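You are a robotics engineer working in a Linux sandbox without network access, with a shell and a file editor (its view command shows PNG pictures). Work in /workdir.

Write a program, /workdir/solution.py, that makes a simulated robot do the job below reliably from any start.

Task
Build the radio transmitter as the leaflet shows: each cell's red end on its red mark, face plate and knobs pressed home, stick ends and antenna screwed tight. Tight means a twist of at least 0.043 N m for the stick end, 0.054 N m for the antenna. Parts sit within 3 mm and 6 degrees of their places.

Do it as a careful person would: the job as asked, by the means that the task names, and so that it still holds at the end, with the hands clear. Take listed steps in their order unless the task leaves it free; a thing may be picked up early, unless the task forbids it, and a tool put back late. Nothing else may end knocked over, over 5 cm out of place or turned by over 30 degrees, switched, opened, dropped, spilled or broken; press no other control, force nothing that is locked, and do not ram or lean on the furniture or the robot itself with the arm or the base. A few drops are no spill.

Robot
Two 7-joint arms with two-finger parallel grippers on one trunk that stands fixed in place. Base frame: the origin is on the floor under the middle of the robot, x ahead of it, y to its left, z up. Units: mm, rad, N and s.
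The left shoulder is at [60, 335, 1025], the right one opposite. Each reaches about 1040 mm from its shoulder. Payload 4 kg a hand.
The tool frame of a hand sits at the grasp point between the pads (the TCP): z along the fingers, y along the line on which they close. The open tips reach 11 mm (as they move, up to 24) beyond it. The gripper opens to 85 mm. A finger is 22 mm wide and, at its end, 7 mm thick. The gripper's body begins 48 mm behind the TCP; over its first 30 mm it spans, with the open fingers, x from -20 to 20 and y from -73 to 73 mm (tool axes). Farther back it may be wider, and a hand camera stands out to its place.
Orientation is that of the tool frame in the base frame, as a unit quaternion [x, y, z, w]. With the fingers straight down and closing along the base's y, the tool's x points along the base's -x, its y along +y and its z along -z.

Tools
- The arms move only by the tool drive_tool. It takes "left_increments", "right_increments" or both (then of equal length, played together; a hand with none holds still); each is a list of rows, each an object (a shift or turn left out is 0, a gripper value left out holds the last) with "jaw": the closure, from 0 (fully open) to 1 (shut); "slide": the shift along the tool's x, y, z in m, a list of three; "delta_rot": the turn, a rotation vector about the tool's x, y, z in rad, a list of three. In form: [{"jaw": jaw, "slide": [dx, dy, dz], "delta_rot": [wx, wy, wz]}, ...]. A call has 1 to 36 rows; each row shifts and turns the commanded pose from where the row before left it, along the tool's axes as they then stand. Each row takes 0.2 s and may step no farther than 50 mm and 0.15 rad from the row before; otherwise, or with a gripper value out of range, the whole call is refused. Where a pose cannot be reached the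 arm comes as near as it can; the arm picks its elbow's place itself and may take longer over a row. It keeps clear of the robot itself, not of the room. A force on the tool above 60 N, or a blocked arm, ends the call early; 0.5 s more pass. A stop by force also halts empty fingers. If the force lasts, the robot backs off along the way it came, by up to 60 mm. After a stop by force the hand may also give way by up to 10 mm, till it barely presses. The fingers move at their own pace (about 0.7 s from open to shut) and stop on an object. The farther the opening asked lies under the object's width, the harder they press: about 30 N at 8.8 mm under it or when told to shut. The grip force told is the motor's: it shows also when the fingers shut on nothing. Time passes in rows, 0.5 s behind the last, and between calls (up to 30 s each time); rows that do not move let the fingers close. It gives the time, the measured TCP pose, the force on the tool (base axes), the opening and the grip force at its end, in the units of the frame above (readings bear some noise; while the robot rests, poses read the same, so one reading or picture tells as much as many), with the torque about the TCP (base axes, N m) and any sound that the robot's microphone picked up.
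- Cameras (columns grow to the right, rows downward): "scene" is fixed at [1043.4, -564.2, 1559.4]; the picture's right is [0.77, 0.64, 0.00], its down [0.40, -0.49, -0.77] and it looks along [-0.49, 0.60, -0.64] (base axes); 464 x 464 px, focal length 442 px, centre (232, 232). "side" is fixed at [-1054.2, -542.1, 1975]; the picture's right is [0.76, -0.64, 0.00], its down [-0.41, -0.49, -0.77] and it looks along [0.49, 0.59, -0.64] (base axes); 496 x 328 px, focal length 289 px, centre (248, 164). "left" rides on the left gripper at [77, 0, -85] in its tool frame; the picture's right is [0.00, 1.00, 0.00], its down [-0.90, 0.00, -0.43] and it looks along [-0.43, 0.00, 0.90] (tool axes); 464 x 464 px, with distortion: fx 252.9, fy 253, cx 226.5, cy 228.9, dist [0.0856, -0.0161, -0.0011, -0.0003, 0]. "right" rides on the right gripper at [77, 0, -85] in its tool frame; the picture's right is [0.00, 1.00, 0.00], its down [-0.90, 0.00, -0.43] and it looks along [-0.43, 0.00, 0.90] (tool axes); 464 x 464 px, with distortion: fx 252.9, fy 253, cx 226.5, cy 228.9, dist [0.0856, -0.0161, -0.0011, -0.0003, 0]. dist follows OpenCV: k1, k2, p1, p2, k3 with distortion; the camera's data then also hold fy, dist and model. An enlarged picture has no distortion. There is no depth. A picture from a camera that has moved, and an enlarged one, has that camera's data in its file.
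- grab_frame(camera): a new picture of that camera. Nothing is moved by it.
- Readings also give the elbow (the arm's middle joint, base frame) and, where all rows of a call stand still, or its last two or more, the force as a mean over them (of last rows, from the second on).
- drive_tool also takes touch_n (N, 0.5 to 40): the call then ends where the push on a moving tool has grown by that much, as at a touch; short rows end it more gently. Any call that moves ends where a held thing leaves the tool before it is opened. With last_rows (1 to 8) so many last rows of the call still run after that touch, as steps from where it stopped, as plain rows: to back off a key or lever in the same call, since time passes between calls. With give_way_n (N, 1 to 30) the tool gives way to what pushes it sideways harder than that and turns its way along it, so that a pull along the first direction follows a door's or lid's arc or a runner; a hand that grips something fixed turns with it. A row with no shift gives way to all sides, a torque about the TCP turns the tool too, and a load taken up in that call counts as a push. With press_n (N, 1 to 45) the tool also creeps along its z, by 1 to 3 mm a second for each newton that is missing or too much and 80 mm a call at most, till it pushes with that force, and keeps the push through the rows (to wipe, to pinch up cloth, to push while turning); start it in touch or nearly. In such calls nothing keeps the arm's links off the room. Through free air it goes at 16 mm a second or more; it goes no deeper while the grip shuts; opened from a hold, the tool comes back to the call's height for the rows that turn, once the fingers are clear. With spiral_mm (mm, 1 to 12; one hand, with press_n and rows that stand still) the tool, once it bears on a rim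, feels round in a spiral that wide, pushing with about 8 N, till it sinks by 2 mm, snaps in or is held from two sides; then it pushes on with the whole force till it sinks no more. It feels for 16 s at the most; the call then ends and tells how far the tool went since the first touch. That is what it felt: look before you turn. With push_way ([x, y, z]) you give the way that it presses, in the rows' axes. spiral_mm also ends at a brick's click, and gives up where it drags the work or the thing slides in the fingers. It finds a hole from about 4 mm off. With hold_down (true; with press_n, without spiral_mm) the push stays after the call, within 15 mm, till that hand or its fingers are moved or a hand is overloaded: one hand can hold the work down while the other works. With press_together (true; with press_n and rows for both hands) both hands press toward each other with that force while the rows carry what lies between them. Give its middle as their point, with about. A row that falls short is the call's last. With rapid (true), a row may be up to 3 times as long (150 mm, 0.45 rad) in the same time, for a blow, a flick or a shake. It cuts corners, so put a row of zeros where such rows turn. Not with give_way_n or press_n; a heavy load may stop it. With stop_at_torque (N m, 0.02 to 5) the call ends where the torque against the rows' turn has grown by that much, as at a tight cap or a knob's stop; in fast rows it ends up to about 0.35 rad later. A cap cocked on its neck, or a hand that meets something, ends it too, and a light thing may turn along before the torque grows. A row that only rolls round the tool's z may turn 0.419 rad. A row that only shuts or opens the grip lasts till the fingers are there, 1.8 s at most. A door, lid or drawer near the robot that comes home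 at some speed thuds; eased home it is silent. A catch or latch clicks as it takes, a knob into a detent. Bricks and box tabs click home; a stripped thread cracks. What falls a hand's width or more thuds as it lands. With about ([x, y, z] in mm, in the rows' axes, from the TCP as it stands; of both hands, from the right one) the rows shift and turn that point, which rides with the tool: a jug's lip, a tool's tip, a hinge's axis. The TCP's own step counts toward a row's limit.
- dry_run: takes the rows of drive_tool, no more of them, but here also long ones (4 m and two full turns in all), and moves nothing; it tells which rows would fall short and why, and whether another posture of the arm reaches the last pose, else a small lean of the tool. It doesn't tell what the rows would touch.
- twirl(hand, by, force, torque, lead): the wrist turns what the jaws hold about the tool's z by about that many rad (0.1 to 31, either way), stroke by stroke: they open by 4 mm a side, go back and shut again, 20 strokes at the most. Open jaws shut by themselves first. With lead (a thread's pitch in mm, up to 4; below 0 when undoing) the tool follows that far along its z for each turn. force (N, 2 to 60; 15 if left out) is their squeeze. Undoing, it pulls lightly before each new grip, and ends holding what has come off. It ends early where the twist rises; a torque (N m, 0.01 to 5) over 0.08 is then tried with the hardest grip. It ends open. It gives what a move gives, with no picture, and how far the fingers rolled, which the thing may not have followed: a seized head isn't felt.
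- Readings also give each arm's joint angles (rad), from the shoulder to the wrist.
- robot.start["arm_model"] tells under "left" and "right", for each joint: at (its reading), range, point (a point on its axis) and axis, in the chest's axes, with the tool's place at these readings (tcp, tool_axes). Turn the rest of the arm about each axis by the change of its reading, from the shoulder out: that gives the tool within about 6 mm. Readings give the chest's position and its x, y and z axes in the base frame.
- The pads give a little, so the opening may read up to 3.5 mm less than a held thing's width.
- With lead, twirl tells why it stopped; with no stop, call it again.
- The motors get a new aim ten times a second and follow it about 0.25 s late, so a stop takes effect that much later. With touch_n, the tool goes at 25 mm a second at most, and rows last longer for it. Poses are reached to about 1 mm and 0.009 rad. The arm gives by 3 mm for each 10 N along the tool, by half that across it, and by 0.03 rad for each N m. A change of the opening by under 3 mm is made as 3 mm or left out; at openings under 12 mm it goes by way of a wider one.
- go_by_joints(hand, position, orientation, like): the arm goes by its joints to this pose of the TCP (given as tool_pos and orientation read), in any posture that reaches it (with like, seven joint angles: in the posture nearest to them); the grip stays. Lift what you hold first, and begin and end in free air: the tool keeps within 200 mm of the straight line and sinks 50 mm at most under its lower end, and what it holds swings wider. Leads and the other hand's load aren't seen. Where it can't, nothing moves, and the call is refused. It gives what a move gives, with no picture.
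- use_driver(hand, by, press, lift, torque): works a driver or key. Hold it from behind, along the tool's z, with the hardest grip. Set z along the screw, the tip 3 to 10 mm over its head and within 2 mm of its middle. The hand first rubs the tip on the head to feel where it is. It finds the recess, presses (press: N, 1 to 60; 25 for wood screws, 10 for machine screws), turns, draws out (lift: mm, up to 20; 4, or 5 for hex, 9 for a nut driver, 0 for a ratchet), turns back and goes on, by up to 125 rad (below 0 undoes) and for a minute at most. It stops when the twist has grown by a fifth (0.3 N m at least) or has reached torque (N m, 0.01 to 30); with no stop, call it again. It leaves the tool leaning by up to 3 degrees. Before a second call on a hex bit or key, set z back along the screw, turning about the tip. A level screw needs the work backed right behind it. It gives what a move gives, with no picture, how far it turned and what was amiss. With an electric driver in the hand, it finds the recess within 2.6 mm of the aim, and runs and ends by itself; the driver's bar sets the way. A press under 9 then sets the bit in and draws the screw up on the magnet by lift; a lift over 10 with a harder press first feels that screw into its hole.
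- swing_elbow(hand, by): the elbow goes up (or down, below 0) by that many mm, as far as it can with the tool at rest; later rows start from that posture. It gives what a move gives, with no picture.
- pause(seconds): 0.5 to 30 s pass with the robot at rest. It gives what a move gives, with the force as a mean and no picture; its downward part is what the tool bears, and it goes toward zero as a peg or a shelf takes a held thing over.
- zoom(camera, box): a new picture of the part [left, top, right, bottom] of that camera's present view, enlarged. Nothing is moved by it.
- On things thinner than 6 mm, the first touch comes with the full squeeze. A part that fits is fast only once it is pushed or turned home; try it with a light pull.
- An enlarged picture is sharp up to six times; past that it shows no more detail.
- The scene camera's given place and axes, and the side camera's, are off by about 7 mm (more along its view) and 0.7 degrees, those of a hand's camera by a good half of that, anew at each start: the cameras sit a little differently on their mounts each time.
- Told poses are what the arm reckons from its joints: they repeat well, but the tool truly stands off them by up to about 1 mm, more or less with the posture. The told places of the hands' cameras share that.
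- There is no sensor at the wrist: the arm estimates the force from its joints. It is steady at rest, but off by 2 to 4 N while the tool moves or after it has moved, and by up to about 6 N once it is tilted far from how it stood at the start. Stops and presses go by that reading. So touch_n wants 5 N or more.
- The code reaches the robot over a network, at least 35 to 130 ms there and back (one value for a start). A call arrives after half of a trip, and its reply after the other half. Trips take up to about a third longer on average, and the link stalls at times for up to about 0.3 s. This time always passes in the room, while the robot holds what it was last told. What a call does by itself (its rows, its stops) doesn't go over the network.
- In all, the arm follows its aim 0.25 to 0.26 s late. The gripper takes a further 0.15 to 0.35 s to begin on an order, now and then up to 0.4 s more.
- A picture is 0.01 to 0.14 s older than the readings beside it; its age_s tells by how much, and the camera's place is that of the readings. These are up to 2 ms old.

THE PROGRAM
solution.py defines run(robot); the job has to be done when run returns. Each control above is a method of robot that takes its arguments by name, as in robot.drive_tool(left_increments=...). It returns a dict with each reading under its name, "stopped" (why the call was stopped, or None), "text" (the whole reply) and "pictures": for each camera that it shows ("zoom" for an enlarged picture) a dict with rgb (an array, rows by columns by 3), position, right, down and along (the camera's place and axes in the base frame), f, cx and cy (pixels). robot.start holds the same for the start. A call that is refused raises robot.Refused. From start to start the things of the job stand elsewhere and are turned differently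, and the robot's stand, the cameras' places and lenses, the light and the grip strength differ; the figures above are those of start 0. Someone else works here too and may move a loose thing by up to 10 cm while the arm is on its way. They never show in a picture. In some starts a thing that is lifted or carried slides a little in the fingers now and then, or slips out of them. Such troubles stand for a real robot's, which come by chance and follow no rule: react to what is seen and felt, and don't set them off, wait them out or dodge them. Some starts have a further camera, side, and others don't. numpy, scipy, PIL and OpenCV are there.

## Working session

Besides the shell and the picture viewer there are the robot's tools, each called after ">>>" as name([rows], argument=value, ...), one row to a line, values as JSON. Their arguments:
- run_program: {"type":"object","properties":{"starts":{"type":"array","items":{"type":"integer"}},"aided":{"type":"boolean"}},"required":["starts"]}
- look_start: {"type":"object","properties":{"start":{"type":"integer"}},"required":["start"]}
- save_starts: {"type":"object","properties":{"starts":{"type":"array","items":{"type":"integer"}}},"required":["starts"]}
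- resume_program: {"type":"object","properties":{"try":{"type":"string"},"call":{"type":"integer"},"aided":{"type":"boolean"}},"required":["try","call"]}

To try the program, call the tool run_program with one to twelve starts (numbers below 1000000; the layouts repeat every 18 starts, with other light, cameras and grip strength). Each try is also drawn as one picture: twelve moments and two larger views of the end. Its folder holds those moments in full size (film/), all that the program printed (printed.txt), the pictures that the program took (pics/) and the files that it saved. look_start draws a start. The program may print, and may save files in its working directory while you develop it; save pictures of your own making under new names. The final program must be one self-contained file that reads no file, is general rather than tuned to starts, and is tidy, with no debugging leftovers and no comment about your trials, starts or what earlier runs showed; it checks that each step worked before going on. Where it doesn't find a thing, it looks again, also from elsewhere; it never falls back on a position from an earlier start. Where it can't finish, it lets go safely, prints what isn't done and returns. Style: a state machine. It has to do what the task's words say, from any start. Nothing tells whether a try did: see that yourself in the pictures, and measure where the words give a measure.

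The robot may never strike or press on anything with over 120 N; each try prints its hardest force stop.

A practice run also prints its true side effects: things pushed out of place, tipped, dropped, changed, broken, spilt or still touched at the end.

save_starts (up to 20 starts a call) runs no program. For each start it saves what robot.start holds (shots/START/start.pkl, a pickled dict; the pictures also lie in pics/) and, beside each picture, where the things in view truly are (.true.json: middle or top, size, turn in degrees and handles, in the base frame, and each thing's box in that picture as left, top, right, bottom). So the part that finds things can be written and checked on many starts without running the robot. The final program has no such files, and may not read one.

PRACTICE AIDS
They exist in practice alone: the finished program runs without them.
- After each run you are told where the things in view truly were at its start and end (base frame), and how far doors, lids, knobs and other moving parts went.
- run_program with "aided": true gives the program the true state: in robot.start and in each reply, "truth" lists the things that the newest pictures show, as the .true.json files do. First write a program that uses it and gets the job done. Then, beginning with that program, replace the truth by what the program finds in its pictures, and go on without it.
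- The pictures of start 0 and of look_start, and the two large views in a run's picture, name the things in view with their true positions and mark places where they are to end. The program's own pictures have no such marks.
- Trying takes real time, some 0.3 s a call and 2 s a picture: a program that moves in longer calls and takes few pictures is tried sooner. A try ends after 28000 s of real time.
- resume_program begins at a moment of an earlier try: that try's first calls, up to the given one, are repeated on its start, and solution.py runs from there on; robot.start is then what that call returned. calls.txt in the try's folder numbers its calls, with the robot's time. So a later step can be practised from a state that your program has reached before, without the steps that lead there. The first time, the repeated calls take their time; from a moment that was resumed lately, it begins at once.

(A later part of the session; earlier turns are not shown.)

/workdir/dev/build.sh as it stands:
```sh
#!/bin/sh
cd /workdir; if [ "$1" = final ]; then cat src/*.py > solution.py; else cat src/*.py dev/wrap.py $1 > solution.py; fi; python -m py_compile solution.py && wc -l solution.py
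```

```bash
cd /workdir && cat src/h_job.py
```

```text
# ---------------------------------------------------------------- the job

PATIENCE = 14  # moves and setbacks that one step may take
# spots of the board to look from: first at the bare board, then into the case and off the board too
FIRST_SPOTS = list(zip((-70, -135) * 5, (220, 110, 0, -110, -220, -220, -110, 0, 110, 220)))
FURTHER_SPOTS = [(x, side * y) for x, side in ((-30, -1), (-200, 1)) for y in (-290, -145, 0, 145, 290)]
SMALL_KINDS = (GIMBAL, ANTENNA, CELL, DISPLAY, RADIO, MENU_KNOB, STICK_END, TRIM_KNOB)


class State(Enum):
    """Each state is the method of Job by the same name, which gives the next state."""
    CALIBRATE = auto()
    CHOOSE = auto()
    SURVEY = auto()
    INSPECT = auto()
    PLAN = auto()
    PICK = auto()
    CARRY = auto()
    SET_DOWN = auto()
    INSERT = auto()
    PRESS = auto()
    SCREW = auto()
    TEST = auto()
    CHECK = auto()
    REVIEW = auto()
    RECOVER = auto()
    FINISH = auto()
    DONE = auto()


@dataclass(eq=False)
class Step:
    """A step of the leaflet: a kind of part, its seat in the case, and how far the work on it has come."""
    kind: Kind
    seat: np.ndarray
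    thing: Thing = None
    turns: float = 0.0      # that are left to screw
    fastened: bool = False  # let go in its seat, snapped in or screwed tight
    tries: int = 0

    @property
    def done(self):
        return self.thing is not None and self.thing.fitted


def deviation(thing, seat):
    """How far the thing stands beside and over its seat, and by how many degrees it is turned from it."""
    kind = thing.kind
    way = thing.middle - at(seat, kind.middle)
    if kind.turns == ROUND:
        angle = angle_between(thing.pose[:3, 2], seat[:3, 2])
    else:
        angle = min(np.degrees(norm(turn_of(inv(pose) @ thing.pose))) for pose in variants(kind, seat))
    return norm(way[:2]), way[2], angle


def frame_size(kind):
    """The side of a picture that shows this kind with some room round it."""
    return 1.3 * kind.size + 45


class Job:
    """The state machine. A setback in any state leads to RECOVER, and too many in one step to FINISH."""

    def __init__(self, robot):
        self.robot, self.crew = robot, Crew(robot)
        self.steps, self.step = [], Step(None, None)
        self.move = self.target = None  # the present move, and where in the case's frame its thing is to go
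        self.tried = []                 # grasps that have led nowhere so far
        self.lost = []                  # things that were not where they seemed
        self.reviewed = False

    @property
    def bench(self):
        return self.crew.bench

    @property
    def seat(self):
        return self.bench.case @ self.step.seat

    def planner(self, thing):
        return Planner(self.crew.arms, self.bench, thing)

    def run(self):
        state = State.CALIBRATE
        while state is not State.DONE:
            try:
                state = getattr(self, state.name.lower())()
            except (Setback, ValueError, self.robot.Refused) as setback:
                print(f'{state.name.lower()}: {setback}')
                self.step.tries += 1
                state = State.RECOVER if self.step.tries <= PATIENCE else State.FINISH

    # ------------------------------------------------------------ finding out

    def calibrate(self):
        """Finds the case and its red marks, and lays down the steps."""
        views = self.crew.calibrate()
        self.steps = [Step(kind, seat) for kind, seat in leaflet(red_ends(views, self.bench.case))]
        return State.CHOOSE

    def choose(self):
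        """Takes up the first step that is not done, and a loose part for it."""
        step = next((step for step in self.steps if not step.done), None)
        if step is None:
            return State.FINISH if self.reviewed else State.REVIEW
        if step is not self.step:
            self.step, self.tried = step, []
        if step.thing not in self.bench.things:
            loose = [thing for thing in self.bench.things if thing.kind is step.kind and not thing.fitted]
            if not loose:
                return State.SURVEY
            step.thing = min(loose, key=lambda thing: norm(thing.middle - self.seat[:3, 3]))
        if step.kind is PLATE and not self.reviewed and deviation(step.thing, self.seat)[0] > 150:
            return State.REVIEW
        return State.INSPECT

    def missing(self, kind):
        """Whether fewer things of this kind are known than the steps need."""
        return sum(step.kind is kind for step in self.steps) > sum(thing.kind is kind for thing in self.bench.things)

    def lose(self, thing):
        """The thing is not where it was, so nothing is known any more of those that lie loose."""
        self.lost.append(thing)
        self.bench.forget_loose()
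        raise Setback(f'the {thing.kind.name} is not where it was')

    def survey(self):
        """Looks from one spot after another, till all parts are known."""
        wanted = self.step.kind
        for spot in FIRST_SPOTS + FURTHER_SPOTS:
            if not any(self.missing(step.kind) for step in self.steps):
                break
            view = self.crew.overview(spot)
            if self.missing(PLATE):
                self.find_plate(view)
            for kind in sorted(SMALL_KINDS, key=lambda kind: kind is not wanted):
                for point in self.bench.leads(view, kind, thorough=spot in FURTHER_SPOTS):
                    if self.missing(kind):
                        self.follow_lead(view.arm, kind, point)
        if self.missing(wanted) and all(thing.fitted for thing in self.bench.things if thing.kind is wanted):
            self.step.tries += 2
            self.bench.forget_loose()
            raise Setback(f'the {wanted.name} is not to be seen')
        return State.CHOOSE

    def find_plate(self, view):
        """Takes note of the plate, if the view shows its window and holes."""
        heights = self.bench.case[2, 3] + np.arange(-12, 49, 12)
        score, pose = max((search(view, PLATE.outlines[1:], height) for height in heights), key=score_of)
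        if score > FOUND:
            for degrees in (18, 8):
                starts = [pose] + tilts(Thing(PLATE, pose), degrees)
                fits = (fit([view], PLATE.outlines, start, ASKEW, (6, 4, 3, 2, 1)) for start in starts)
                pose, _ = max(fits, key=support_of)
            self.bench.things.append(Thing(PLATE, pose))

    def follow_lead(self, arm, kind, point):
        """Takes note of a thing of this kind near the point, if a closer look shows one that could be there."""
        bench = self.bench
        view, floor = arm.picture(point, frame_size(kind)), bench.floor()
        score, thing = bench.recognise([view], kind, point, floor)[0]
        shown = view.shows(moved(inv(view.camera) @ thing.pose, kind.skin)).mean()
        doubt = 0.15 * sum(other.kind is kind and norm(other.middle - thing.middle) < 20 for other in self.lost)
        has_room = bench.clearance(floor, thing.pose, (kind.points + kind.middle) / 2) > -6 \
            and all(norm(thing.middle - other.middle) > 10 for other in bench.things)
        if has_room and score * shown > SURE + min(doubt, 0.3):
            bench.things.append(thing)

    def inspect(self):
        """Has a close look at the step's part."""
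        self.examine(self.step.thing)
        return State.PLAN

    def examine(self, thing):
        """Finds just how the thing lies, from two sides, and from more while it may be the other way round."""
        crew = self.crew
        kind, point, floor = thing.kind, thing.middle, self.bench.floor(thing)
        size = frame_size(kind)
        first = crew.look(point, slanted(14), size)
        if first is None:
            self.lose(thing)
        views = [first]
        for others in (np.vstack([slanted(14), slanted(28)]), slanted(42, 16)):
            others = others[angle_between(others, point - first.camera[:3, 3]) > 25]
            second = crew.look(point, others, size, arms=[first.arm])
            if second:
                views.append(second)
                break
        ways = self.bench.weigh(views, thing, floor)
        if ways[0][0] < CERTAIN:
            fresh = self.bench.recognise(views, kind, point, floor, [ways[0][1].pose])
            ways = fresh if fresh[0][0] > ways[0][0] - 0.1 else ways
        if ways[0][0] < SURE:
            self.lose(thing)
        for facing in [way.pose[:3, :3] @ kind.mark.facing for _, way in ways if kind.mark]:
            if len(ways) > 1 and abs(facing[2]) < 0.7:
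                directions = np.vstack([slanted(45, 16), slanted(58, 16)])
                view = crew.look(point, directions[unit(directions) @ facing < -0.6], size, 210, [first.arm])
                if view:
                    views.append(view)
                ways = self.bench.weigh(views, ways[0][1], floor)
        thing.pose = ways[0][1].pose

    def plan(self):
        """Goes on from how the part lies: it is in its seat, on it and to be fastened, or to be moved."""
        step = self.step
        kind, (beside, over, angle) = step.kind, deviation(step.thing, self.seat)
        in_line = beside < 3.5 and angle < 5
        if in_line and (over < 0.45 * kind.entry if kind.fastening == 'set' else step.fastened and over < 3):
            return self.accept()
        step.tries += 1
        if step.tries > PATIENCE:
            return State.FINISH
        if in_line and over < kind.spare + 0.5 * kind.entry and kind.fastening != 'set':
            return State[kind.fastening.upper()]
        self.move = next_move(self.crew.arms, self.bench, step.thing, self.seat, self.tried)
        if self.move.thing is not step.thing:
            self.examine(self.move.thing)
            self.move = next_move(self.crew.arms, self.bench, step.thing, self.seat, self.tried)
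        self.tried.append(self.move.take)
        return State.PICK

    def locate_case(self, view):
        """Follows the case, which may slide a little in its nest; the fitted plate stands for it."""
        crew, bench = self.crew, self.bench
        plate = next((thing for thing in bench.things if thing.kind is PLATE and thing.fitted), None)
        outlines, base = (PLATE.outlines, plate.pose) if plate else (CASE, bench.case)
        load = crew.load and Thing(crew.load.kind, view.tool @ crew.hold)
        heights = widened(bench.heights([thing for thing in bench.things if thing is not crew.load]), 2)
        pose, support = refit(view, outlines, base, IN_NEST, bench.sight(heights, load))
        if support > 0.45:
            bench.move_case(pose @ inv(base))

    def locate_load(self, view):
        """Finds how the thing sits in the fingers, in which it may have slid or turned."""
        crew = self.crew
        kind, middle = crew.load.kind, at(crew.hold, crew.load.kind.middle)
        murk = cv2.erode(view.map('black'), np.ones((7, 7), np.uint8)) * ('black' in kind.colours)
        good = 0.55 if kind is ANTENNA else SURE  # it hardly stands out from the black fingers

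        def shows(_, local):
            return view.shows(local, True) & (view.read(murk, view.pixels(local)) < 0.5)

        def attempt(x, z, turn, least):
            guess = view.tool @ shift(x, 0, z) @ about(middle, spin(Y, turn)) @ crew.hold
            return fit([view], kind.outlines, guess, IN_HAND, axes=view.tool, shows=shows, least=least)

        pose, support = attempt(0, 0, 0, 0)
        if support < good:
            others = (attempt(*slip, 0.4) for slip in product((-5, 0, 5), (0, 5), (-12, 0, 12)))
            pose, support = max((pose, support + 0.15), *others, key=support_of)
        if support < good - 0.12:
            raise Setback(f'the {kind.name} does not sit in the fingers as it should')
        crew.hold = inv(view.tool) @ pose

    # ------------------------------------------------------------ handling

    def pick(self):
        """Looks once more at the thing, takes it and lifts it."""
        move, crew = self.move, self.crew
        arm, thing, kind = move.arm, move.thing, move.thing.kind
        self.target = inv(self.bench.case) @ move.put @ inv(move.take) @ thing.pose
        if kind is PLATE:
            crew.stand_off(arm, move.put, 80)
            self.locate_case(arm.picture(self.seat[:3, 3], 230))
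        crew.stand_off(arm, move.take, 45)
        view = arm.picture(thing.middle, frame_size(kind))
        pose, support = refit(view, kind.outlines, thing.pose, NEARBY, self.bench.sight(self.bench.floor(thing)))
        if support < 0.5:
            self.lose(thing)
        move.take, thing.pose = pose @ inv(thing.pose) @ move.take, pose
        hover, opening = self.planner(thing).hover(pose, move.take, move.width), move.width + 2 * move.gap
        crew.travel(arm, hover, opening)
        if arm.go(move.take, 4, touch_n=7):
            arm.go(move.take, 2, touch_n=7)
        if arm.pose[2, 3] < move.take[2, 3] + 3.5:
            arm.grip(0)
        if not arm.holds(move.width) or arm.width > opening - 2:
            arm.follow([opening + 3] + line(arm.aim, hover))
            raise Setback(f'the fingers did not close on the {kind.name}')
        error = (inv(arm.pose) @ move.take)[:3, 3]
        crew.load, crew.hold = thing, shift(error * [1, 0, 1]) @ inv(move.take) @ pose
        self.step.fastened = False
        arm.go(hover, 12)
        return State.CARRY

    def put_pose(self):
        """The tool pose that brings the held thing to where it is meant to go."""
        return self.bench.case @ self.target @ inv(self.crew.hold)

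    def carry(self):
        """Takes the thing over its place, and corrects for what the camera shows there."""
        move, crew = self.move, self.crew
        arm, kind, planner = move.arm, move.thing.kind, self.planner(move.thing)

        def hover():
            return planner.hover(self.bench.case @ self.target, self.put_pose(), move.width)

        crew.travel(arm, hover())
        for _ in range(4):
            view = arm.picture(at(arm.pose @ crew.hold, kind.middle), max(frame_size(kind), 125))
            self.locate_load(view)
            if move.to_seat and kind is not PLATE:
                self.locate_case(view)
            move.rise = self.planner(move.thing).rise(self.put_pose(), move.width, 1, kind.drop)
            if move.to_seat and move.rise > kind.drop + 2:
                raise Setback(f'the {kind.name} has slid too far in the fingers')
            change = inv(arm.pose) @ hover()
            arm.go(hover(), 15)
            if norm(change[:3, 3]) < 3.5 and norm(turn_of(change)) < 0.06:
                break
        return State.INSERT if move.to_seat else State.SET_DOWN

    def let_go(self, gap):
        """Opens the fingers by this gap, and lifts them off the thing."""
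        crew, move = self.crew, self.move
        arm, thing = move.arm, move.thing
        thing.pose, crew.load = arm.pose @ crew.hold, None
        arm.release(move.width + 2 * gap)
        arm.go(self.planner(thing).hover(thing.pose, arm.aim, move.width), 15)

    def lower(self, tool):
        """Sets the held thing down by feel, at about this tool pose."""
        arm = self.move.arm
        if not arm.go(shift(0, 0, 10) @ tool, 4, touch_n=7):
            arm.go(shift(0, 0, -1) @ tool, 1.5, touch_n=5)
        self.let_go(self.move.gap)

    def set_down(self):
        """Leaves the thing at its stop on the board."""
        self.lower(self.put_pose())
        self.tried = []
        return State.INSPECT

    def insert(self):
        """Lowers the part into its seat, feels round for that if it bears on a rim, and presses a push fit home."""
        move, arm, kind = self.move, self.move.arm, self.step.kind
        level = shift(0, 0, kind.spare) @ self.put_pose()
        arm.heard, self.reviewed = '', False

        def entered():
            way = (arm.pose - level)[:3, 3]
            return 'snap' in arm.heard or (way[2] < max(0.5 * kind.entry, move.rise + 1.5) and norm(way[:2]) < 6)

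        arm.settle(shift(0, 0, kind.entry + 4) @ level)
        arm.go(shift(0, 0, move.rise - 0.5) @ level, 1.5, touch_n=6)
        if not entered():
            arm.press(8)
        if not entered():
            arm.press(12, spiral_mm=4)
        if not arm.holds(move.width):
            raise Setback(f'the {kind.name} has left the fingers')
        if not entered():
            arm.go(shift(0, 0, 15) @ arm.aim, 8)
            raise Setback(f'the {kind.name} does not go in')
        sunk = level[2, 3] + move.rise - arm.pose[2, 3]
        if move.rise and sunk > 1.2:
            arm.go(shift(0, 0, sunk) @ arm.aim)
        self.step.turns = kind.thread[0]
        if kind.fastening == 'press':
            arm.press_home()
        self.let_go(RELEASE_GAP)
        self.step.fastened = kind.fastening == 'set' or (kind.fastening == 'press' and 'snap' in arm.heard)
        return State.CHECK if self.step.fastened else State[kind.fastening.upper()]

    def press(self):
        """Presses the part home with the shut finger tips."""
        step = self.step
        arm, tool = self.planner(step.thing).push(self.seat)
        self.crew.travel(arm, shift(0, 0, 16) @ tool, 10)
        arm.grip(0)
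        arm.heard = ''
        if arm.go(shift(0, 0, -6) @ tool, 2, touch_n=6):
            arm.press_home()
        step.fastened = 'snap' in arm.heard or abs(arm.pose[2, 3] - tool[2, 3]) < 2
        arm.go(shift(0, 0, 25) @ tool, 10)
        if not step.fastened:
            raise Setback(f'the {step.kind.name} does not snap in')
        return State.CHECK

    def screw(self):
        """Turns the part down its thread and somewhat farther; once it is tight, the pads slip on it."""
        arm, tool, angle = self.planner(self.step.thing).stroke(self.seat)
        self.turn(arm, tool, angle, int(np.ceil((self.step.turns + 0.5) * 360 / angle)))
        return State.TEST

    def turn(self, arm, tool, angle, count):
        """Makes so many clockwise strokes from this tool pose; the first ones press the part onto its thread."""
        step, kind = self.step, self.step.kind
        pitch, width = kind.thread[1], kind.widths[1]
        hover = self.planner(step.thing).hover(shift(0, 0, kind.spare) @ self.seat, tool, width)
        tool = inv(self.seat) @ tool
        self.crew.travel(arm, hover, width + 8)
        self.locate_case(arm.picture(step.thing.middle, 150))
        for stroke in range(count):
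            arc = [self.seat @ shift(0, 0, step.turns * pitch) @ spin(Z, -turn) @ tool
                   for turn in np.linspace(0, angle, int(angle / 8) + 2)]
            if stroke == 0 and arm.go(arc[0], 3, touch_n=7) and arm.pose[2, 3] > arc[0][2, 3] + 3:
                raise Setback(f'the fingers do not get round the {kind.name}')
            if stroke < 3 and step.turns:
                arm.follow([arc[0], 0])
                arm.press(4, arc[1:])
            else:
                arm.follow([arc[0], 0] + arc[1:])
            gripped = arm.holds(width)
            arm.follow([width + 8] + arc[-2::-1])
            if not gripped:
                raise Setback(f'the {kind.name} is not between the fingers')
            step.turns = max(step.turns - angle / 360, 0)
        arm.go(hover, 15)

    def test(self):
        """The part is tight if its flutes stay where they are through a stroke that would put them out of step."""
        step, crew, kind = self.step, self.crew, self.step.kind
        step.thing.pose = self.seat
        arm, tool, angle = self.planner(step.thing).stroke(self.seat)
        pitch, point = 360 / kind.flutes[0], at(self.seat, [0, 0, 10])
        viewpoint = crew.viewpoint(point, np.vstack([slanted(45, 12), slanted(55, 12)]), 190, [arm])
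        if viewpoint is None:
            raise Setback(f'the {kind.name} cannot be seen from the side')

        def pattern():
            crew.travel(*viewpoint, OPEN)
            return flute_pattern(arm.picture(point, 70), kind, self.seat)

        before = pattern()
        self.turn(arm, tool, (angle // pitch - 1 / 3) * pitch, 1)
        step.fastened = pattern() @ before > 0.3
        if not step.fastened:
            step.turns = 1.0
            raise Setback(f'the {kind.name} is not tight yet')
        return State.CHECK

    # ------------------------------------------------------------ making sure

    def seated(self, view, step):
        """Whether the picture shows the step's part in its seat, the right way round."""
        kind, seat, shows = step.kind, self.bench.case @ step.seat, self.bench.sight(self.bench.floor(step.thing))
        pose, support = refit(view, kind.outlines, seat, IN_SEAT, shows)
        beside, over, angle = deviation(Thing(kind, pose), seat)
        if support <= 0.5 or np.hypot(beside, over) >= 3 or angle >= 5 or mark_evidence([view], Thing(kind, pose)) < 0:
            return False
        twins = (pose @ about(kind.middle, twin) for twin in kind.twins)
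        return all(support_of(fit([view], kind.outlines, twin, IN_SEAT, shows=shows)) < support + 0.15
                   for twin in twins)

    def accept(self):
        """Counts the step as done."""
        self.step.thing.pose, self.step.thing.fitted = self.seat, True
        return State.CHOOSE

    def check(self):
        """Looks whether the part sits in its place now that the hand is clear of it."""
        kind = self.step.kind
        self.step.thing.pose = self.seat
        view = self.crew.look(self.step.thing.middle, slanted(25), frame_size(kind), 210, [self.crew.busy])
        if view is None or not self.seated(view, self.step):
            raise Setback(f'the {kind.name} does not seem to be in its place')
        return self.accept()

    def review(self):
        """Looks over the inner parts before the plate hides them, and over the outer ones at the end."""
        self.reviewed = True
        plate = next(i for i, step in enumerate(self.steps) if step.kind is PLATE)
        view = self.crew.look(at(self.bench.case, [0, 0, 25]), slanted(12), 240, 300)
        if view:
            self.locate_case(view)
            steps = self.steps[plate:] if self.steps[plate].done else self.steps[:plate]
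            for step in [step for step in steps if not self.seated(view, step)]:
                step.thing.fitted = False
        return State.CHOOSE

    def recover(self):
        """Puts back what the hand still holds, and takes the step up again."""
        crew, move = self.crew, self.move
        if crew.load:
            move.arm.grip(0)
            if not move.arm.holds(move.width):
                crew.load = None
                self.lose(move.thing)
            crew.travel(move.arm, self.planner(move.thing).hover(move.thing.pose, move.take, move.width))
            self.lower(move.take)
        return State.SURVEY if self.steps else State.CALIBRATE

    def finish(self):
        """Lets go of all, clears the hands away, and tells what is not done."""
        crew = self.crew
        for action in (self.recover, crew.put_down, crew.withdraw):
            try:
                action()
            except (Setback, ValueError, self.robot.Refused) as setback:
                print(f'finish: {setback}')
        undone = [step.kind.name for step in self.steps if not step.done] if self.steps else ['all parts']
        print('Not fitted: ' + ', '.join(undone) if undone else 'The transmitter is built.')
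        return State.DONE


def run(robot):
    Job(robot).run()
```

```bash
cd /workdir && cp -r src src_v7 && dev/build.sh final && md5sum solution.py
```

```text
2125 solution.py
8b1c3366ad656583d714aa2217bec9d3  solution.py
```

>>> run_program(starts=[116,117,118,119,120,121,122,123,124,125], aided=false)

```text
start 116: the program ran to its end; ended at 1399 s after 611 calls; force stops 0; side effects: none; picture: runs/030_start116/film.png
truly, at the start (base frame, mm): stick gimbal middle [830.0, -22.0, 774.0], turned 137.0 degrees; stick gimbal middle [710.0, -212.0, 778.0], turned -76.0 degrees; radio module middle [638.0, -233.0, 762.0], turned 133.0 degrees; display module middle [700.0, -115.0, 765.0], turned -93.0 degrees; round cell middle [570.0, -154.0, 761.0], turned 0.0 degrees; round cell middle [570.0, -216.0, 761.0], turned -180.0 degrees; stick end middle [623.0, -100.0, 759.0], turned -34.0 degrees; stick end middle [802.0, -158.0, 759.0], turned 6.0 degrees; trim knob middle [572.0, 328.0, 760.0], turned -180.0 degrees; trim knob middle [534.0, 37.0, 760.0], turned 29.0 degrees; face plate middle [710.0, 250.0, 774.0], turned -90.0 degrees; menu knob middle [542.0, 150.0, 760.0], turned 174.0 degrees; antenna middle [780.0, -227.0, 796.0], turned -90.0 degrees; transmitter case middle [685.0, 45.0, 775.0], turned -90.0 degrees; transmitter building board middle [665.0, 45.0, 752.0], turned -90.0 degrees; gear grease jar middle [590.0, 420.0, 769.0], turned -90.0 degrees
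truly, at the end (base frame, mm): stick gimbal middle [716.0, 92.0, 782.0], turned 89.0 degrees; stick gimbal middle [715.0, -2.0, 782.0], turned 89.0 degrees; radio module middle [715.0, 45.0, 766.0], turned -90.0 degrees; display module middle [620.0, 51.0, 769.0], turned -90.0 degrees; round cell middle [665.0, 86.0, 771.0], turned -90.0 degrees; stick end middle [716.0, 92.0, 811.0], turned -139.0 degrees; stick end middle [715.0, -2.0, 811.0], turned 87.0 degrees; trim knob middle [758.0, -17.0, 797.0], turned 93.0 degrees; trim knob middle [759.0, 107.0, 797.0], turned 102.0 degrees; face plate middle [686.0, 45.0, 795.0], turned -90.0 degrees; menu knob middle [621.0, -16.0, 797.0], turned -99.0 degrees; antenna middle [760.0, 45.0, 832.0], turned -29.0 degrees; gear grease jar middle [590.0, 420.0, 769.0], turned -90.0 degrees; folded teal t-shirt middle [638.0, -385.0, 771.0], turned -89.0 degrees; canopy polish bottle middle [665.0, 420.0, 789.0], turned -90.0 degrees; folded teal t-shirt middle [647.0, -392.0, 750.0], turned -91.0 degrees
The transmitter is built.

start 117: the program ran to its end; ended at 1595 s after 722 calls; force stops 0; side effects: none; picture: runs/030_start117/film.png
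truly, at the start (base frame, mm): stick gimbal middle [832.0, 33.0, 773.0], turned -143.0 degrees; stick gimbal middle [752.0, -160.0, 778.0], turned 1.0 degrees; radio module middle [659.0, -219.0, 762.0], turned -68.0 degrees; display module middle [700.0, -115.0, 765.0], turned -93.0 degrees; round cell middle [570.0, -154.0, 761.0], turned 0.0 degrees; round cell middle [570.0, -216.0, 761.0], turned -180.0 degrees; stick end middle [507.0, 32.0, 752.0], turned -96.0 degrees; stick end middle [699.0, -177.0, 759.0], turned -96.0 degrees; trim knob middle [528.0, 295.0, 760.0], turned 80.0 degrees; trim knob middle [556.0, 123.0, 760.0], turned 170.0 degrees; face plate middle [710.0, 250.0, 774.0], turned -90.0 degrees; menu knob middle [530.0, -63.0, 760.0], turned 17.0 degrees; antenna middle [780.0, -227.0, 796.0], turned -90.0 degrees; folded teal t-shirt middle [638.0, -385.0, 771.0], turned -89.0 degrees; folded teal t-shirt middle [647.0, -392.0, 750.0], turned -91.0 degrees; gear grease jar middle [590.0, 420.0, 769.0], turned -90.0 degrees
truly, at the end (base frame, mm): stick gimbal middle [715.0, 92.0, 782.0], turned 179.0 degrees; stick gimbal middle [714.0, -2.0, 782.0], turned 89.0 degrees; radio module middle [715.0, 45.0, 766.0], turned 89.0 degrees; display module middle [620.0, 51.0, 769.0], turned -91.0 degrees; round cell middle [664.0, 86.0, 771.0], turned -91.0 degrees; round cell middle [664.0, 6.0, 771.0], turned -90.0 degrees; stick end middle [715.0, 92.0, 811.0], turned 12.0 degrees; stick end middle [714.0, -2.0, 811.0], turned 175.0 degrees; trim knob middle [757.0, -18.0, 797.0], turned 10.0 degrees; trim knob middle [759.0, 106.0, 797.0], turned 160.0 degrees; face plate middle [685.0, 45.0, 795.0], turned -90.0 degrees; menu knob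 middle [620.0, -16.0, 797.0], turned -95.0 degrees; antenna middle [759.0, 44.0, 832.0], turned -3.0 degrees; gear grease jar middle [590.0, 420.0, 769.0], turned -90.0 degrees; folded teal t-shirt middle [638.0, -385.0, 771.0], turned -89.0 degrees; canopy polish bottle middle [665.0, 420.0, 789.0], turned -90.0 degrees
pick: the left arm stopped in row 5 (left hand): the held thing left the tool; the commanded pose is now the measured one
recover: the stick gimbal is not where it was
carry: the right arm stopped in row 5 (right hand): the held thing left the tool; the commanded pose is now the measured one
recover: the cell is not where it was
carry: the right arm stopped in row 1 (right hand): the held thing left the tool; the commanded pose is now the measured one
recover: the cell is not where it was
carry: the left arm stopped in row 10 (left hand): the held thing left the tool; the commanded pose is now the measured one
recover: the trim knob is not where it was
The transmitter is built.

start 118: the program ran to its end; ended at 1393 s after 633 calls; force stops 0; side effects: none; picture: runs/030_start118/film.png
truly, at the start (base frame, mm): stick gimbal middle [558.0, -59.0, 778.0], turned 172.0 degrees; stick gimbal middle [781.0, -140.0, 778.0], turned 110.0 degrees; radio module middle [636.0, -123.0, 762.0], turned 88.0 degrees; display module middle [700.0, -115.0, 765.0], turned -93.0 degrees; round cell middle [570.0, -154.0, 761.0], turned 0.0 degrees; round cell middle [570.0, -216.0, 761.0], turned -180.0 degrees; stick end middle [856.0, -29.0, 747.0], turned 47.0 degrees; stick end middle [652.0, -203.0, 759.0], turned -146.0 degrees; trim knob middle [510.0, 351.0, 748.0], turned -128.0 degrees; trim knob middle [698.0, -64.0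, 760.0], turned -142.0 degrees; face plate middle [710.0, 250.0, 774.0], turned -90.0 degrees; menu knob middle [531.0, 168.0, 760.0], turned -43.0 degrees; antenna middle [780.0, -227.0, 796.0], turned -90.0 degrees; transmitter case middle [685.0, 45.0, 775.0], turned -90.0 degrees; transmitter building board middle [665.0, 45.0, 752.0], turned -90.0 degrees; folded teal t-shirt middle [638.0, -385.0, 771.0], turned -89.0 degrees
truly, at the end (base frame, mm): stick gimbal middle [716.0, 91.0, 782.0], turned -91.0 degrees; stick gimbal middle [716.0, -3.0, 782.0], turned 179.0 degrees; radio module middle [716.0, 44.0, 766.0], turned 90.0 degrees; display module middle [620.0, 50.0, 769.0], turned -90.0 degrees; round cell middle [665.0, 84.0, 771.0], turned -90.0 degrees; round cell middle [665.0, 5.0, 771.0], turned -90.0 degrees; stick end middle [716.0, 91.0, 811.0], turned 124.0 degrees; stick end middle [716.0, -3.0, 811.0], turned -118.0 degrees; trim knob middle [758.0, -18.0, 797.0], turned 87.0 degrees; trim knob middle [759.0, 106.0, 797.0], turned 151.0 degrees; face plate middle [686.0, 44.0, 795.0], turned -90.0 degrees; menu knob middle [621.0, -18.0, 797.0], turned -13.0 degrees; antenna middle [760.0, 44.0, 832.0], turned -33.0 degrees; gear grease jar middle [590.0, 420.0, 769.0], turned -90.0 degrees; folded teal t-shirt middle [638.0, -385.0, 771.0], turned -89.0 degrees; canopy polish bottle middle [665.0, 420.0, 789.0], turned -90.0 degrees
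pick: the fingers did not close on the menu knob
inspect: the menu knob is not where it was
The transmitter is built.

start 119: the program ran to its end; ended at 1248 s after 547 calls; force stops 0; side effects: none; picture: runs/030_start119/film.png
truly, at the start (base frame, mm): stick gimbal middle [839.0, 60.0, 772.0], turned 16.0 degrees; stick gimbal middle [765.0, -170.0, 778.0], turned -94.0 degrees; radio module middle [718.0, -118.0, 762.0], turned 95.0 degrees; display module middle [700.0, -160.0, 765.0], turned 176.0 degrees; round cell middle [570.0, -154.0, 761.0], turned 0.0 degrees; round cell middle [570.0, -216.0, 761.0], turned -180.0 degrees; stick end middle [540.0, -39.0, 759.0], turned -38.0 degrees; stick end middle [605.0, -120.0, 759.0], turned -124.0 degrees; trim knob middle [535.0, 318.0, 760.0], turned -173.0 degrees; trim knob middle [557.0, 283.0, 760.0], turned 158.0 degrees; face plate middle [710.0, 250.0, 774.0], turned -90.0 degrees; menu knob middle [557.0, 81.0, 760.0], turned 52.0 degrees; antenna middle [780.0, -227.0, 796.0], turned -90.0 degrees; transmitter building board middle [665.0, 45.0, 752.0], turned -90.0 degrees; transmitter case middle [685.0, 45.0, 775.0], turned -90.0 degrees; gear grease jar middle [590.0, 420.0, 769.0], turned -90.0 degrees
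truly, at the end (base frame, mm): stick gimbal middle [716.0, 91.0, 782.0], turned -90.0 degrees; stick gimbal middle [716.0, -3.0, 782.0], turned -1.0 degrees; radio module middle [716.0, 44.0, 766.0], turned 90.0 degrees; display module middle [621.0, 49.0, 769.0], turned 90.0 degrees; round cell middle [665.0, 84.0, 771.0], turned -90.0 degrees; round cell middle [665.0, 5.0, 771.0], turned -90.0 degrees; stick end middle [716.0, 91.0, 811.0], turned 52.0 degrees; stick end middle [716.0, -3.0, 811.0], turned -131.0 degrees; trim knob middle [759.0, -18.0, 797.0], turned 109.0 degrees; trim knob middle [759.0, 106.0, 797.0], turned -50.0 degrees; face plate middle [686.0, 44.0, 795.0], turned -90.0 degrees; menu knob middle [622.0, -18.0, 797.0], turned 112.0 degrees; antenna middle [760.0, 44.0, 832.0], turned -39.0 degrees; gear grease jar middle [590.0, 420.0, 769.0], turned -90.0 degrees; folded teal t-shirt middle [638.0, -385.0, 771.0], turned -89.0 degrees; canopy polish bottle middle [665.0, 420.0, 789.0], turned -90.0 degrees
The transmitter is built.

start 120: the program ran to its end; ended at 1414 s after 635 calls; force stops 0; side effects: none; picture: runs/030_start120/film.png
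truly, at the start (base frame, mm): stick gimbal middle [522.0, -43.0, 778.0], turned 109.0 degrees; stick gimbal middle [782.0, -265.0, 778.0], turned 56.0 degrees; radio module middle [705.0, -320.0, 762.0], turned -6.0 degrees; display module middle [696.0, -256.0, 765.0], turned 170.0 degrees; round cell middle [570.0, -254.0, 761.0], turned 0.0 degrees; round cell middle [570.0, -316.0, 761.0], turned -180.0 degrees; stick end middle [633.0, -346.0, 759.0], turned -35.0 degrees; trim knob middle [558.0, 265.0, 748.0], turned -2.0 degrees; trim knob middle [533.0, -155.0, 760.0], turned 46.0 degrees; face plate middle [710.0, 150.0, 774.0], turned -90.0 degrees; menu knob middle [666.0, -171.0, 760.0], turned 103.0 degrees; antenna middle [780.0, -327.0, 796.0], turned -90.0 degrees; folded teal t-shirt middle [638.0, -485.0, 771.0], turned -89.0 degrees; folded teal t-shirt middle [647.0, -492.0, 750.0], turned -91.0 degrees; transmitter building board middle [665.0, -55.0, 752.0], turned -90.0 degrees; transmitter case middle [685.0, -55.0, 775.0], turned -90.0 degrees
truly, at the end (base frame, mm): stick gimbal middle [716.0, -9.0, 782.0], turned 88.0 degrees; stick gimbal middle [715.0, -103.0, 782.0], turned 178.0 degrees; radio module middle [715.0, -55.0, 766.0], turned 90.0 degrees; display module middle [620.0, -50.0, 769.0], turned -91.0 degrees; round cell middle [665.0, -14.0, 771.0], turned -91.0 degrees; round cell middle [665.0, -95.0, 771.0], turned -91.0 degrees; stick end middle [716.0, -9.0, 811.0], turned 3.0 degrees; stick end middle [715.0, -103.0, 811.0], turned -117.0 degrees; trim knob middle [757.0, -118.0, 797.0], turned -77.0 degrees; trim knob middle [759.0, 6.0, 797.0], turned -32.0 degrees; face plate middle [685.0, -55.0, 795.0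], turned -91.0 degrees; menu knob middle [620.0, -116.0, 797.0], turned 100.0 degrees; antenna middle [759.0, -56.0, 832.0], turned 29.0 degrees; gear grease jar middle [590.0, 320.0, 769.0], turned -90.0 degrees; canopy polish bottle middle [665.0, 320.0, 789.0], turned -90.0 degrees; folded teal t-shirt middle [638.0, -485.0, 771.0], turned -89.0 degrees
The transmitter is built.

start 121: the program ran to its end; ended at 1584 s after 641 calls; force stops 0; side effects: none; picture: runs/030_start121/film.png
truly, at the start (base frame, mm): stick gimbal middle [835.0, -126.0, 773.0], turned -142.0 degrees; stick gimbal middle [765.0, -220.0, 778.0], turned -94.0 degrees; radio module middle [668.0, -261.0, 762.0], turned -87.0 degrees; display module middle [700.0, -165.0, 765.0], turned -93.0 degrees; round cell middle [570.0, -204.0, 761.0], turned 0.0 degrees; round cell middle [570.0, -266.0, 761.0], turned -180.0 degrees; stick end middle [549.0, 114.0, 759.0], turned -21.0 degrees; stick end middle [651.0, -217.0, 759.0], turned 139.0 degrees; trim knob middle [494.0, 262.0, 748.0], turned 89.0 degrees; trim knob middle [503.0, 202.0, 748.0], turned 92.0 degrees; face plate middle [710.0, 200.0, 774.0], turned -90.0 degrees; menu knob middle [560.0, -107.0, 760.0], turned 157.0 degrees; antenna middle [780.0, -277.0, 796.0], turned -90.0 degrees; folded teal t-shirt middle [638.0, -435.0, 771.0], turned -89.0 degrees; folded teal t-shirt middle [647.0, -442.0, 750.0], turned -91.0 degrees; transmitter building board middle [665.0, -5.0, 752.0], turned -90.0 degrees
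truly, at the end (base frame, mm): stick gimbal middle [716.0, 42.0, 782.0], turned -90.0 degrees; stick gimbal middle [715.0, -52.0, 782.0], turned -1.0 degrees; radio module middle [715.0, -5.0, 766.0], turned -90.0 degrees; display module middle [621.0, 1.0, 769.0], turned -90.0 degrees; round cell middle [665.0, 36.0, 771.0], turned -90.0 degrees; round cell middle [665.0, -44.0, 771.0], turned -91.0 degrees; stick end middle [716.0, 42.0, 811.0], turned 127.0 degrees; stick end middle [715.0, -52.0, 811.0], turned -147.0 degrees; trim knob middle [758.0, -67.0, 797.0], turned 7.0 degrees; trim knob middle [759.0, 57.0, 797.0], turned -33.0 degrees; face plate middle [686.0, -5.0, 795.0], turned -90.0 degrees; menu knob middle [621.0, -66.0, 797.0], turned 148.0 degrees; antenna middle [760.0, -5.0, 832.0], turned -24.0 degrees; gear grease jar middle [590.0, 370.0, 769.0], turned -90.0 degrees; folded teal t-shirt middle [638.0, -435.0, 771.0], turned -89.0 degrees; canopy polish bottle middle [665.0, 370.0, 789.0], turned -90.0 degrees
The transmitter is built.

start 122: the program ran to its end; ended at 1242 s after 556 calls; force stops 0; side effects: none; picture: runs/030_start122/film.png
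truly, at the start (base frame, mm): stick gimbal middle [550.0, -74.0, 778.0], turned -57.0 degrees; stick gimbal middle [643.0, -244.0, 778.0], turned -92.0 degrees; radio module middle [705.0, -270.0, 762.0], turned -6.0 degrees; display module middle [700.0, -165.0, 765.0], turned -93.0 degrees; round cell middle [570.0, -204.0, 761.0], turned 0.0 degrees; round cell middle [570.0, -266.0, 761.0], turned -180.0 degrees; stick end middle [537.0, 150.0, 759.0], turned -146.0 degrees; stick end middle [806.0, -174.0, 759.0], turned 52.0 degrees; trim knob middle [529.0, 236.0, 760.0], turned 139.0 degrees; trim knob middle [588.0, 112.0, 760.0], turned -91.0 degrees; face plate middle [710.0, 200.0, 774.0], turned -90.0 degrees; menu knob middle [530.0, 10.0, 760.0], turned 140.0 degrees; antenna middle [780.0, -277.0, 796.0], turned -90.0 degrees; transmitter building board middle [665.0, -5.0, 752.0], turned -90.0 degrees; transmitter case middle [685.0, -5.0, 775.0], turned -90.0 degrees; folded teal t-shirt middle [638.0, -435.0, 771.0], turned -89.0 degrees
truly, at the end (base frame, mm): stick gimbal middle [714.0, 43.0, 782.0], turned 89.0 degrees; stick gimbal middle [714.0, -52.0, 782.0], turned -1.0 degrees; radio module middle [714.0, -4.0, 766.0], turned 90.0 degrees; display module middle [619.0, 1.0, 769.0], turned -90.0 degrees; round cell middle [664.0, 36.0, 771.0], turned -90.0 degrees; round cell middle [663.0, -44.0, 771.0], turned -90.0 degrees; stick end middle [714.0, 43.0, 811.0], turned -178.0 degrees; stick end middle [714.0, -52.0, 811.0], turned -19.0 degrees; trim knob middle [757.0, -67.0, 797.0], turned -150.0 degrees; trim knob middle [758.0, 57.0, 797.0], turned -31.0 degrees; face plate middle [684.0, -4.0, 795.0], turned -90.0 degrees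; menu knob middle [620.0, -66.0, 797.0], turned 94.0 degrees; antenna middle [758.0, -5.0, 832.0], turned -41.0 degrees; gear grease jar middle [590.0, 370.0, 769.0], turned -90.0 degrees; folded teal t-shirt middle [638.0, -435.0, 771.0], turned -89.0 degrees; canopy polish bottle middle [665.0, 370.0, 789.0], turned -90.0 degrees
The transmitter is built.

start 123: the program ran to its end; ended at 1530 s after 663 calls; force stops 0; side effects: none; picture: runs/030_start123/film.png
truly, at the start (base frame, mm): stick gimbal middle [838.0, 21.0, 772.0], turned -106.0 degrees; stick gimbal middle [765.0, -170.0, 778.0], turned -94.0 degrees; radio module middle [704.0, -197.0, 762.0], turned -3.0 degrees; display module middle [700.0, -137.0, 765.0], turned -27.0 degrees; round cell middle [570.0, -154.0, 761.0], turned 0.0 degrees; round cell middle [570.0, -216.0, 761.0], turned -180.0 degrees; stick end middle [594.0, 159.0, 759.0], turned 127.0 degrees; stick end middle [643.0, -192.0, 759.0], turned 180.0 degrees; trim knob middle [550.0, 297.0, 760.0], turned 33.0 degrees; trim knob middle [521.0, 169.0, 760.0], turned -61.0 degrees; face plate middle [710.0, 250.0, 774.0], turned -90.0 degrees; menu knob middle [545.0, 224.0, 760.0], turned -111.0 degrees; antenna middle [780.0, -227.0, 796.0], turned -90.0 degrees; folded teal t-shirt middle [638.0, -385.0, 771.0], turned -89.0 degrees; folded teal t-shirt middle [647.0, -392.0, 750.0], turned -91.0 degrees; transmitter case middle [685.0, 45.0, 775.0], turned -90.0 degrees
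truly, at the end (base frame, mm): stick gimbal middle [715.0, 94.0, 782.0], turned -90.0 degrees; stick gimbal middle [715.0, 0.0, 782.0], turned 0.0 degrees; radio module middle [715.0, 47.0, 766.0], turned 90.0 degrees; display module middle [620.0, 51.0, 769.0], turned 90.0 degrees; round cell middle [664.0, 87.0, 771.0], turned -90.0 degrees; round cell middle [664.0, 7.0, 771.0], turned -90.0 degrees; stick end middle [715.0, 94.0, 811.0], turned 66.0 degrees; stick end middle [715.0, 0.0, 811.0], turned -120.0 degrees; trim knob middle [758.0, -16.0, 797.0], turned 133.0 degrees; trim knob middle [758.0, 108.0, 797.0], turned -63.0 degrees; face plate middle [685.0, 46.0, 795.0], turned -90.0 degrees; menu knob middle [621.0, -16.0, 797.0], turned 61.0 degrees; antenna middle [759.0, 46.0, 832.0], turned -18.0 degrees; gear grease jar middle [590.0, 420.0, 769.0], turned -90.0 degrees; folded teal t-shirt middle [638.0, -385.0, 771.0], turned -89.0 degrees; canopy polish bottle middle [665.0, 420.0, 789.0], turned -90.0 degrees
pick: the display module is not where it was
test: the antenna is not tight yet
The transmitter is built.

start 124: the program ran to its end; ended at 1377 s after 602 calls; force stops 0; side effects: none; picture: runs/030_start124/film.png
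truly, at the start (base frame, mm): stick gimbal middle [830.0, 88.0, 774.0], turned 27.0 degrees; stick gimbal middle [802.0, -169.0, 778.0], turned 155.0 degrees; radio module middle [638.0, -139.0, 762.0], turned -115.0 degrees; display module middle [700.0, -115.0, 765.0], turned -93.0 degrees; round cell middle [570.0, -154.0, 761.0], turned 0.0 degrees; round cell middle [570.0, -216.0, 761.0], turned -180.0 degrees; stick end middle [593.0, 184.0, 759.0], turned -50.0 degrees; stick end middle [694.0, -174.0, 759.0], turned -10.0 degrees; trim knob middle [560.0, 327.0, 760.0], turned 124.0 degrees; trim knob middle [543.0, 227.0, 760.0], turned -104.0 degrees; face plate middle [710.0, 250.0, 774.0], turned -90.0 degrees; menu knob middle [526.0, 53.0, 760.0], turned 85.0 degrees; antenna middle [780.0, -227.0, 796.0], turned -90.0 degrees; gear grease jar middle [590.0, 420.0, 769.0], turned -90.0 degrees; canopy polish bottle middle [665.0, 420.0, 789.0], turned -90.0 degrees; transmitter case middle [685.0, 45.0, 775.0], turned -90.0 degrees
truly, at the end (base frame, mm): stick gimbal middle [716.0, 92.0, 782.0], turned 179.0 degrees; stick gimbal middle [715.0, -2.0, 782.0], turned -91.0 degrees; radio module middle [715.0, 45.0, 766.0], turned 90.0 degrees; display module middle [621.0, 51.0, 769.0], turned -91.0 degrees; round cell middle [665.0, 85.0, 771.0], turned -90.0 degrees; round cell middle [664.0, 6.0, 771.0], turned -91.0 degrees; stick end middle [716.0, 92.0, 811.0], turned 54.0 degrees; stick end middle [715.0, -2.0, 811.0], turned -124.0 degrees; trim knob middle [758.0, -17.0, 797.0], turned 49.0 degrees; trim knob middle [759.0, 107.0, 797.0], turned 42.0 degrees; face plate middle [685.0, 45.0, 795.0], turned -90.0 degrees; menu knob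 middle [621.0, -16.0, 797.0], turned 167.0 degrees; antenna middle [759.0, 45.0, 832.0], turned -10.0 degrees; gear grease jar middle [590.0, 420.0, 769.0], turned -90.0 degrees; folded teal t-shirt middle [638.0, -385.0, 771.0], turned -89.0 degrees; canopy polish bottle middle [665.0, 420.0, 789.0], turned -90.0 degrees
The transmitter is built.

start 125: the program ran to its end; ended at 1367 s after 635 calls; force stops 0; side effects: none; picture: runs/030_start125/film.png
truly, at the start (base frame, mm): stick gimbal middle [503.0, 42.0, 774.0], turned -23.0 degrees; stick gimbal middle [794.0, -75.0, 778.0], turned -168.0 degrees; radio module middle [705.0, -170.0, 762.0], turned -6.0 degrees; display module middle [700.0, -65.0, 765.0], turned -93.0 degrees; round cell middle [570.0, -104.0, 761.0], turned 0.0 degrees; round cell middle [570.0, -166.0, 761.0], turned -180.0 degrees; stick end middle [589.0, -37.0, 759.0], turned 83.0 degrees; stick end middle [657.0, -158.0, 759.0], turned -100.0 degrees; trim knob middle [589.0, 383.0, 760.0], turned 97.0 degrees; trim knob middle [548.0, 205.0, 760.0], turned -107.0 degrees; face plate middle [710.0, 300.0, 774.0], turned -90.0 degrees; menu knob middle [526.0, 100.0, 760.0], turned 79.0 degrees; antenna middle [780.0, -177.0, 796.0], turned -90.0 degrees; folded teal t-shirt middle [638.0, -335.0, 771.0], turned -89.0 degrees; folded teal t-shirt middle [647.0, -342.0, 750.0], turned -91.0 degrees; transmitter case middle [685.0, 95.0, 775.0], turned -90.0 degrees
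truly, at the end (base frame, mm): stick gimbal middle [716.0, 46.0, 782.0], turned 90.0 degrees; stick gimbal middle [716.0, 140.0, 782.0], turned 180.0 degrees; radio module middle [716.0, 94.0, 766.0], turned -90.0 degrees; display module middle [621.0, 99.0, 769.0], turned -90.0 degrees; round cell middle [665.0, 135.0, 771.0], turned -90.0 degrees; round cell middle [665.0, 53.0, 771.0], turned -90.0 degrees; stick end middle [716.0, 140.0, 811.0], turned -177.0 degrees; stick end middle [716.0, 46.0, 811.0], turned -141.0 degrees; trim knob middle [759.0, 32.0, 797.0], turned -13.0 degrees; trim knob middle [759.0, 156.0, 797.0], turned -95.0 degrees; face plate middle [686.0, 94.0, 795.0], turned -90.0 degrees; menu knob middle [622.0, 32.0, 797.0], turned 60.0 degrees; antenna middle [760.0, 94.0, 832.0], turned -57.0 degrees; gear grease jar middle [590.0, 470.0, 769.0], turned -90.0 degrees; folded teal t-shirt middle [638.0, -335.0, 771.0], turned -89.0 degrees; canopy polish bottle middle [665.0, 470.0, 789.0], turned -90.0 degrees
pick: the fingers did not close on the cell
inspect: the cell is not where it was
The transmitter is built.
```

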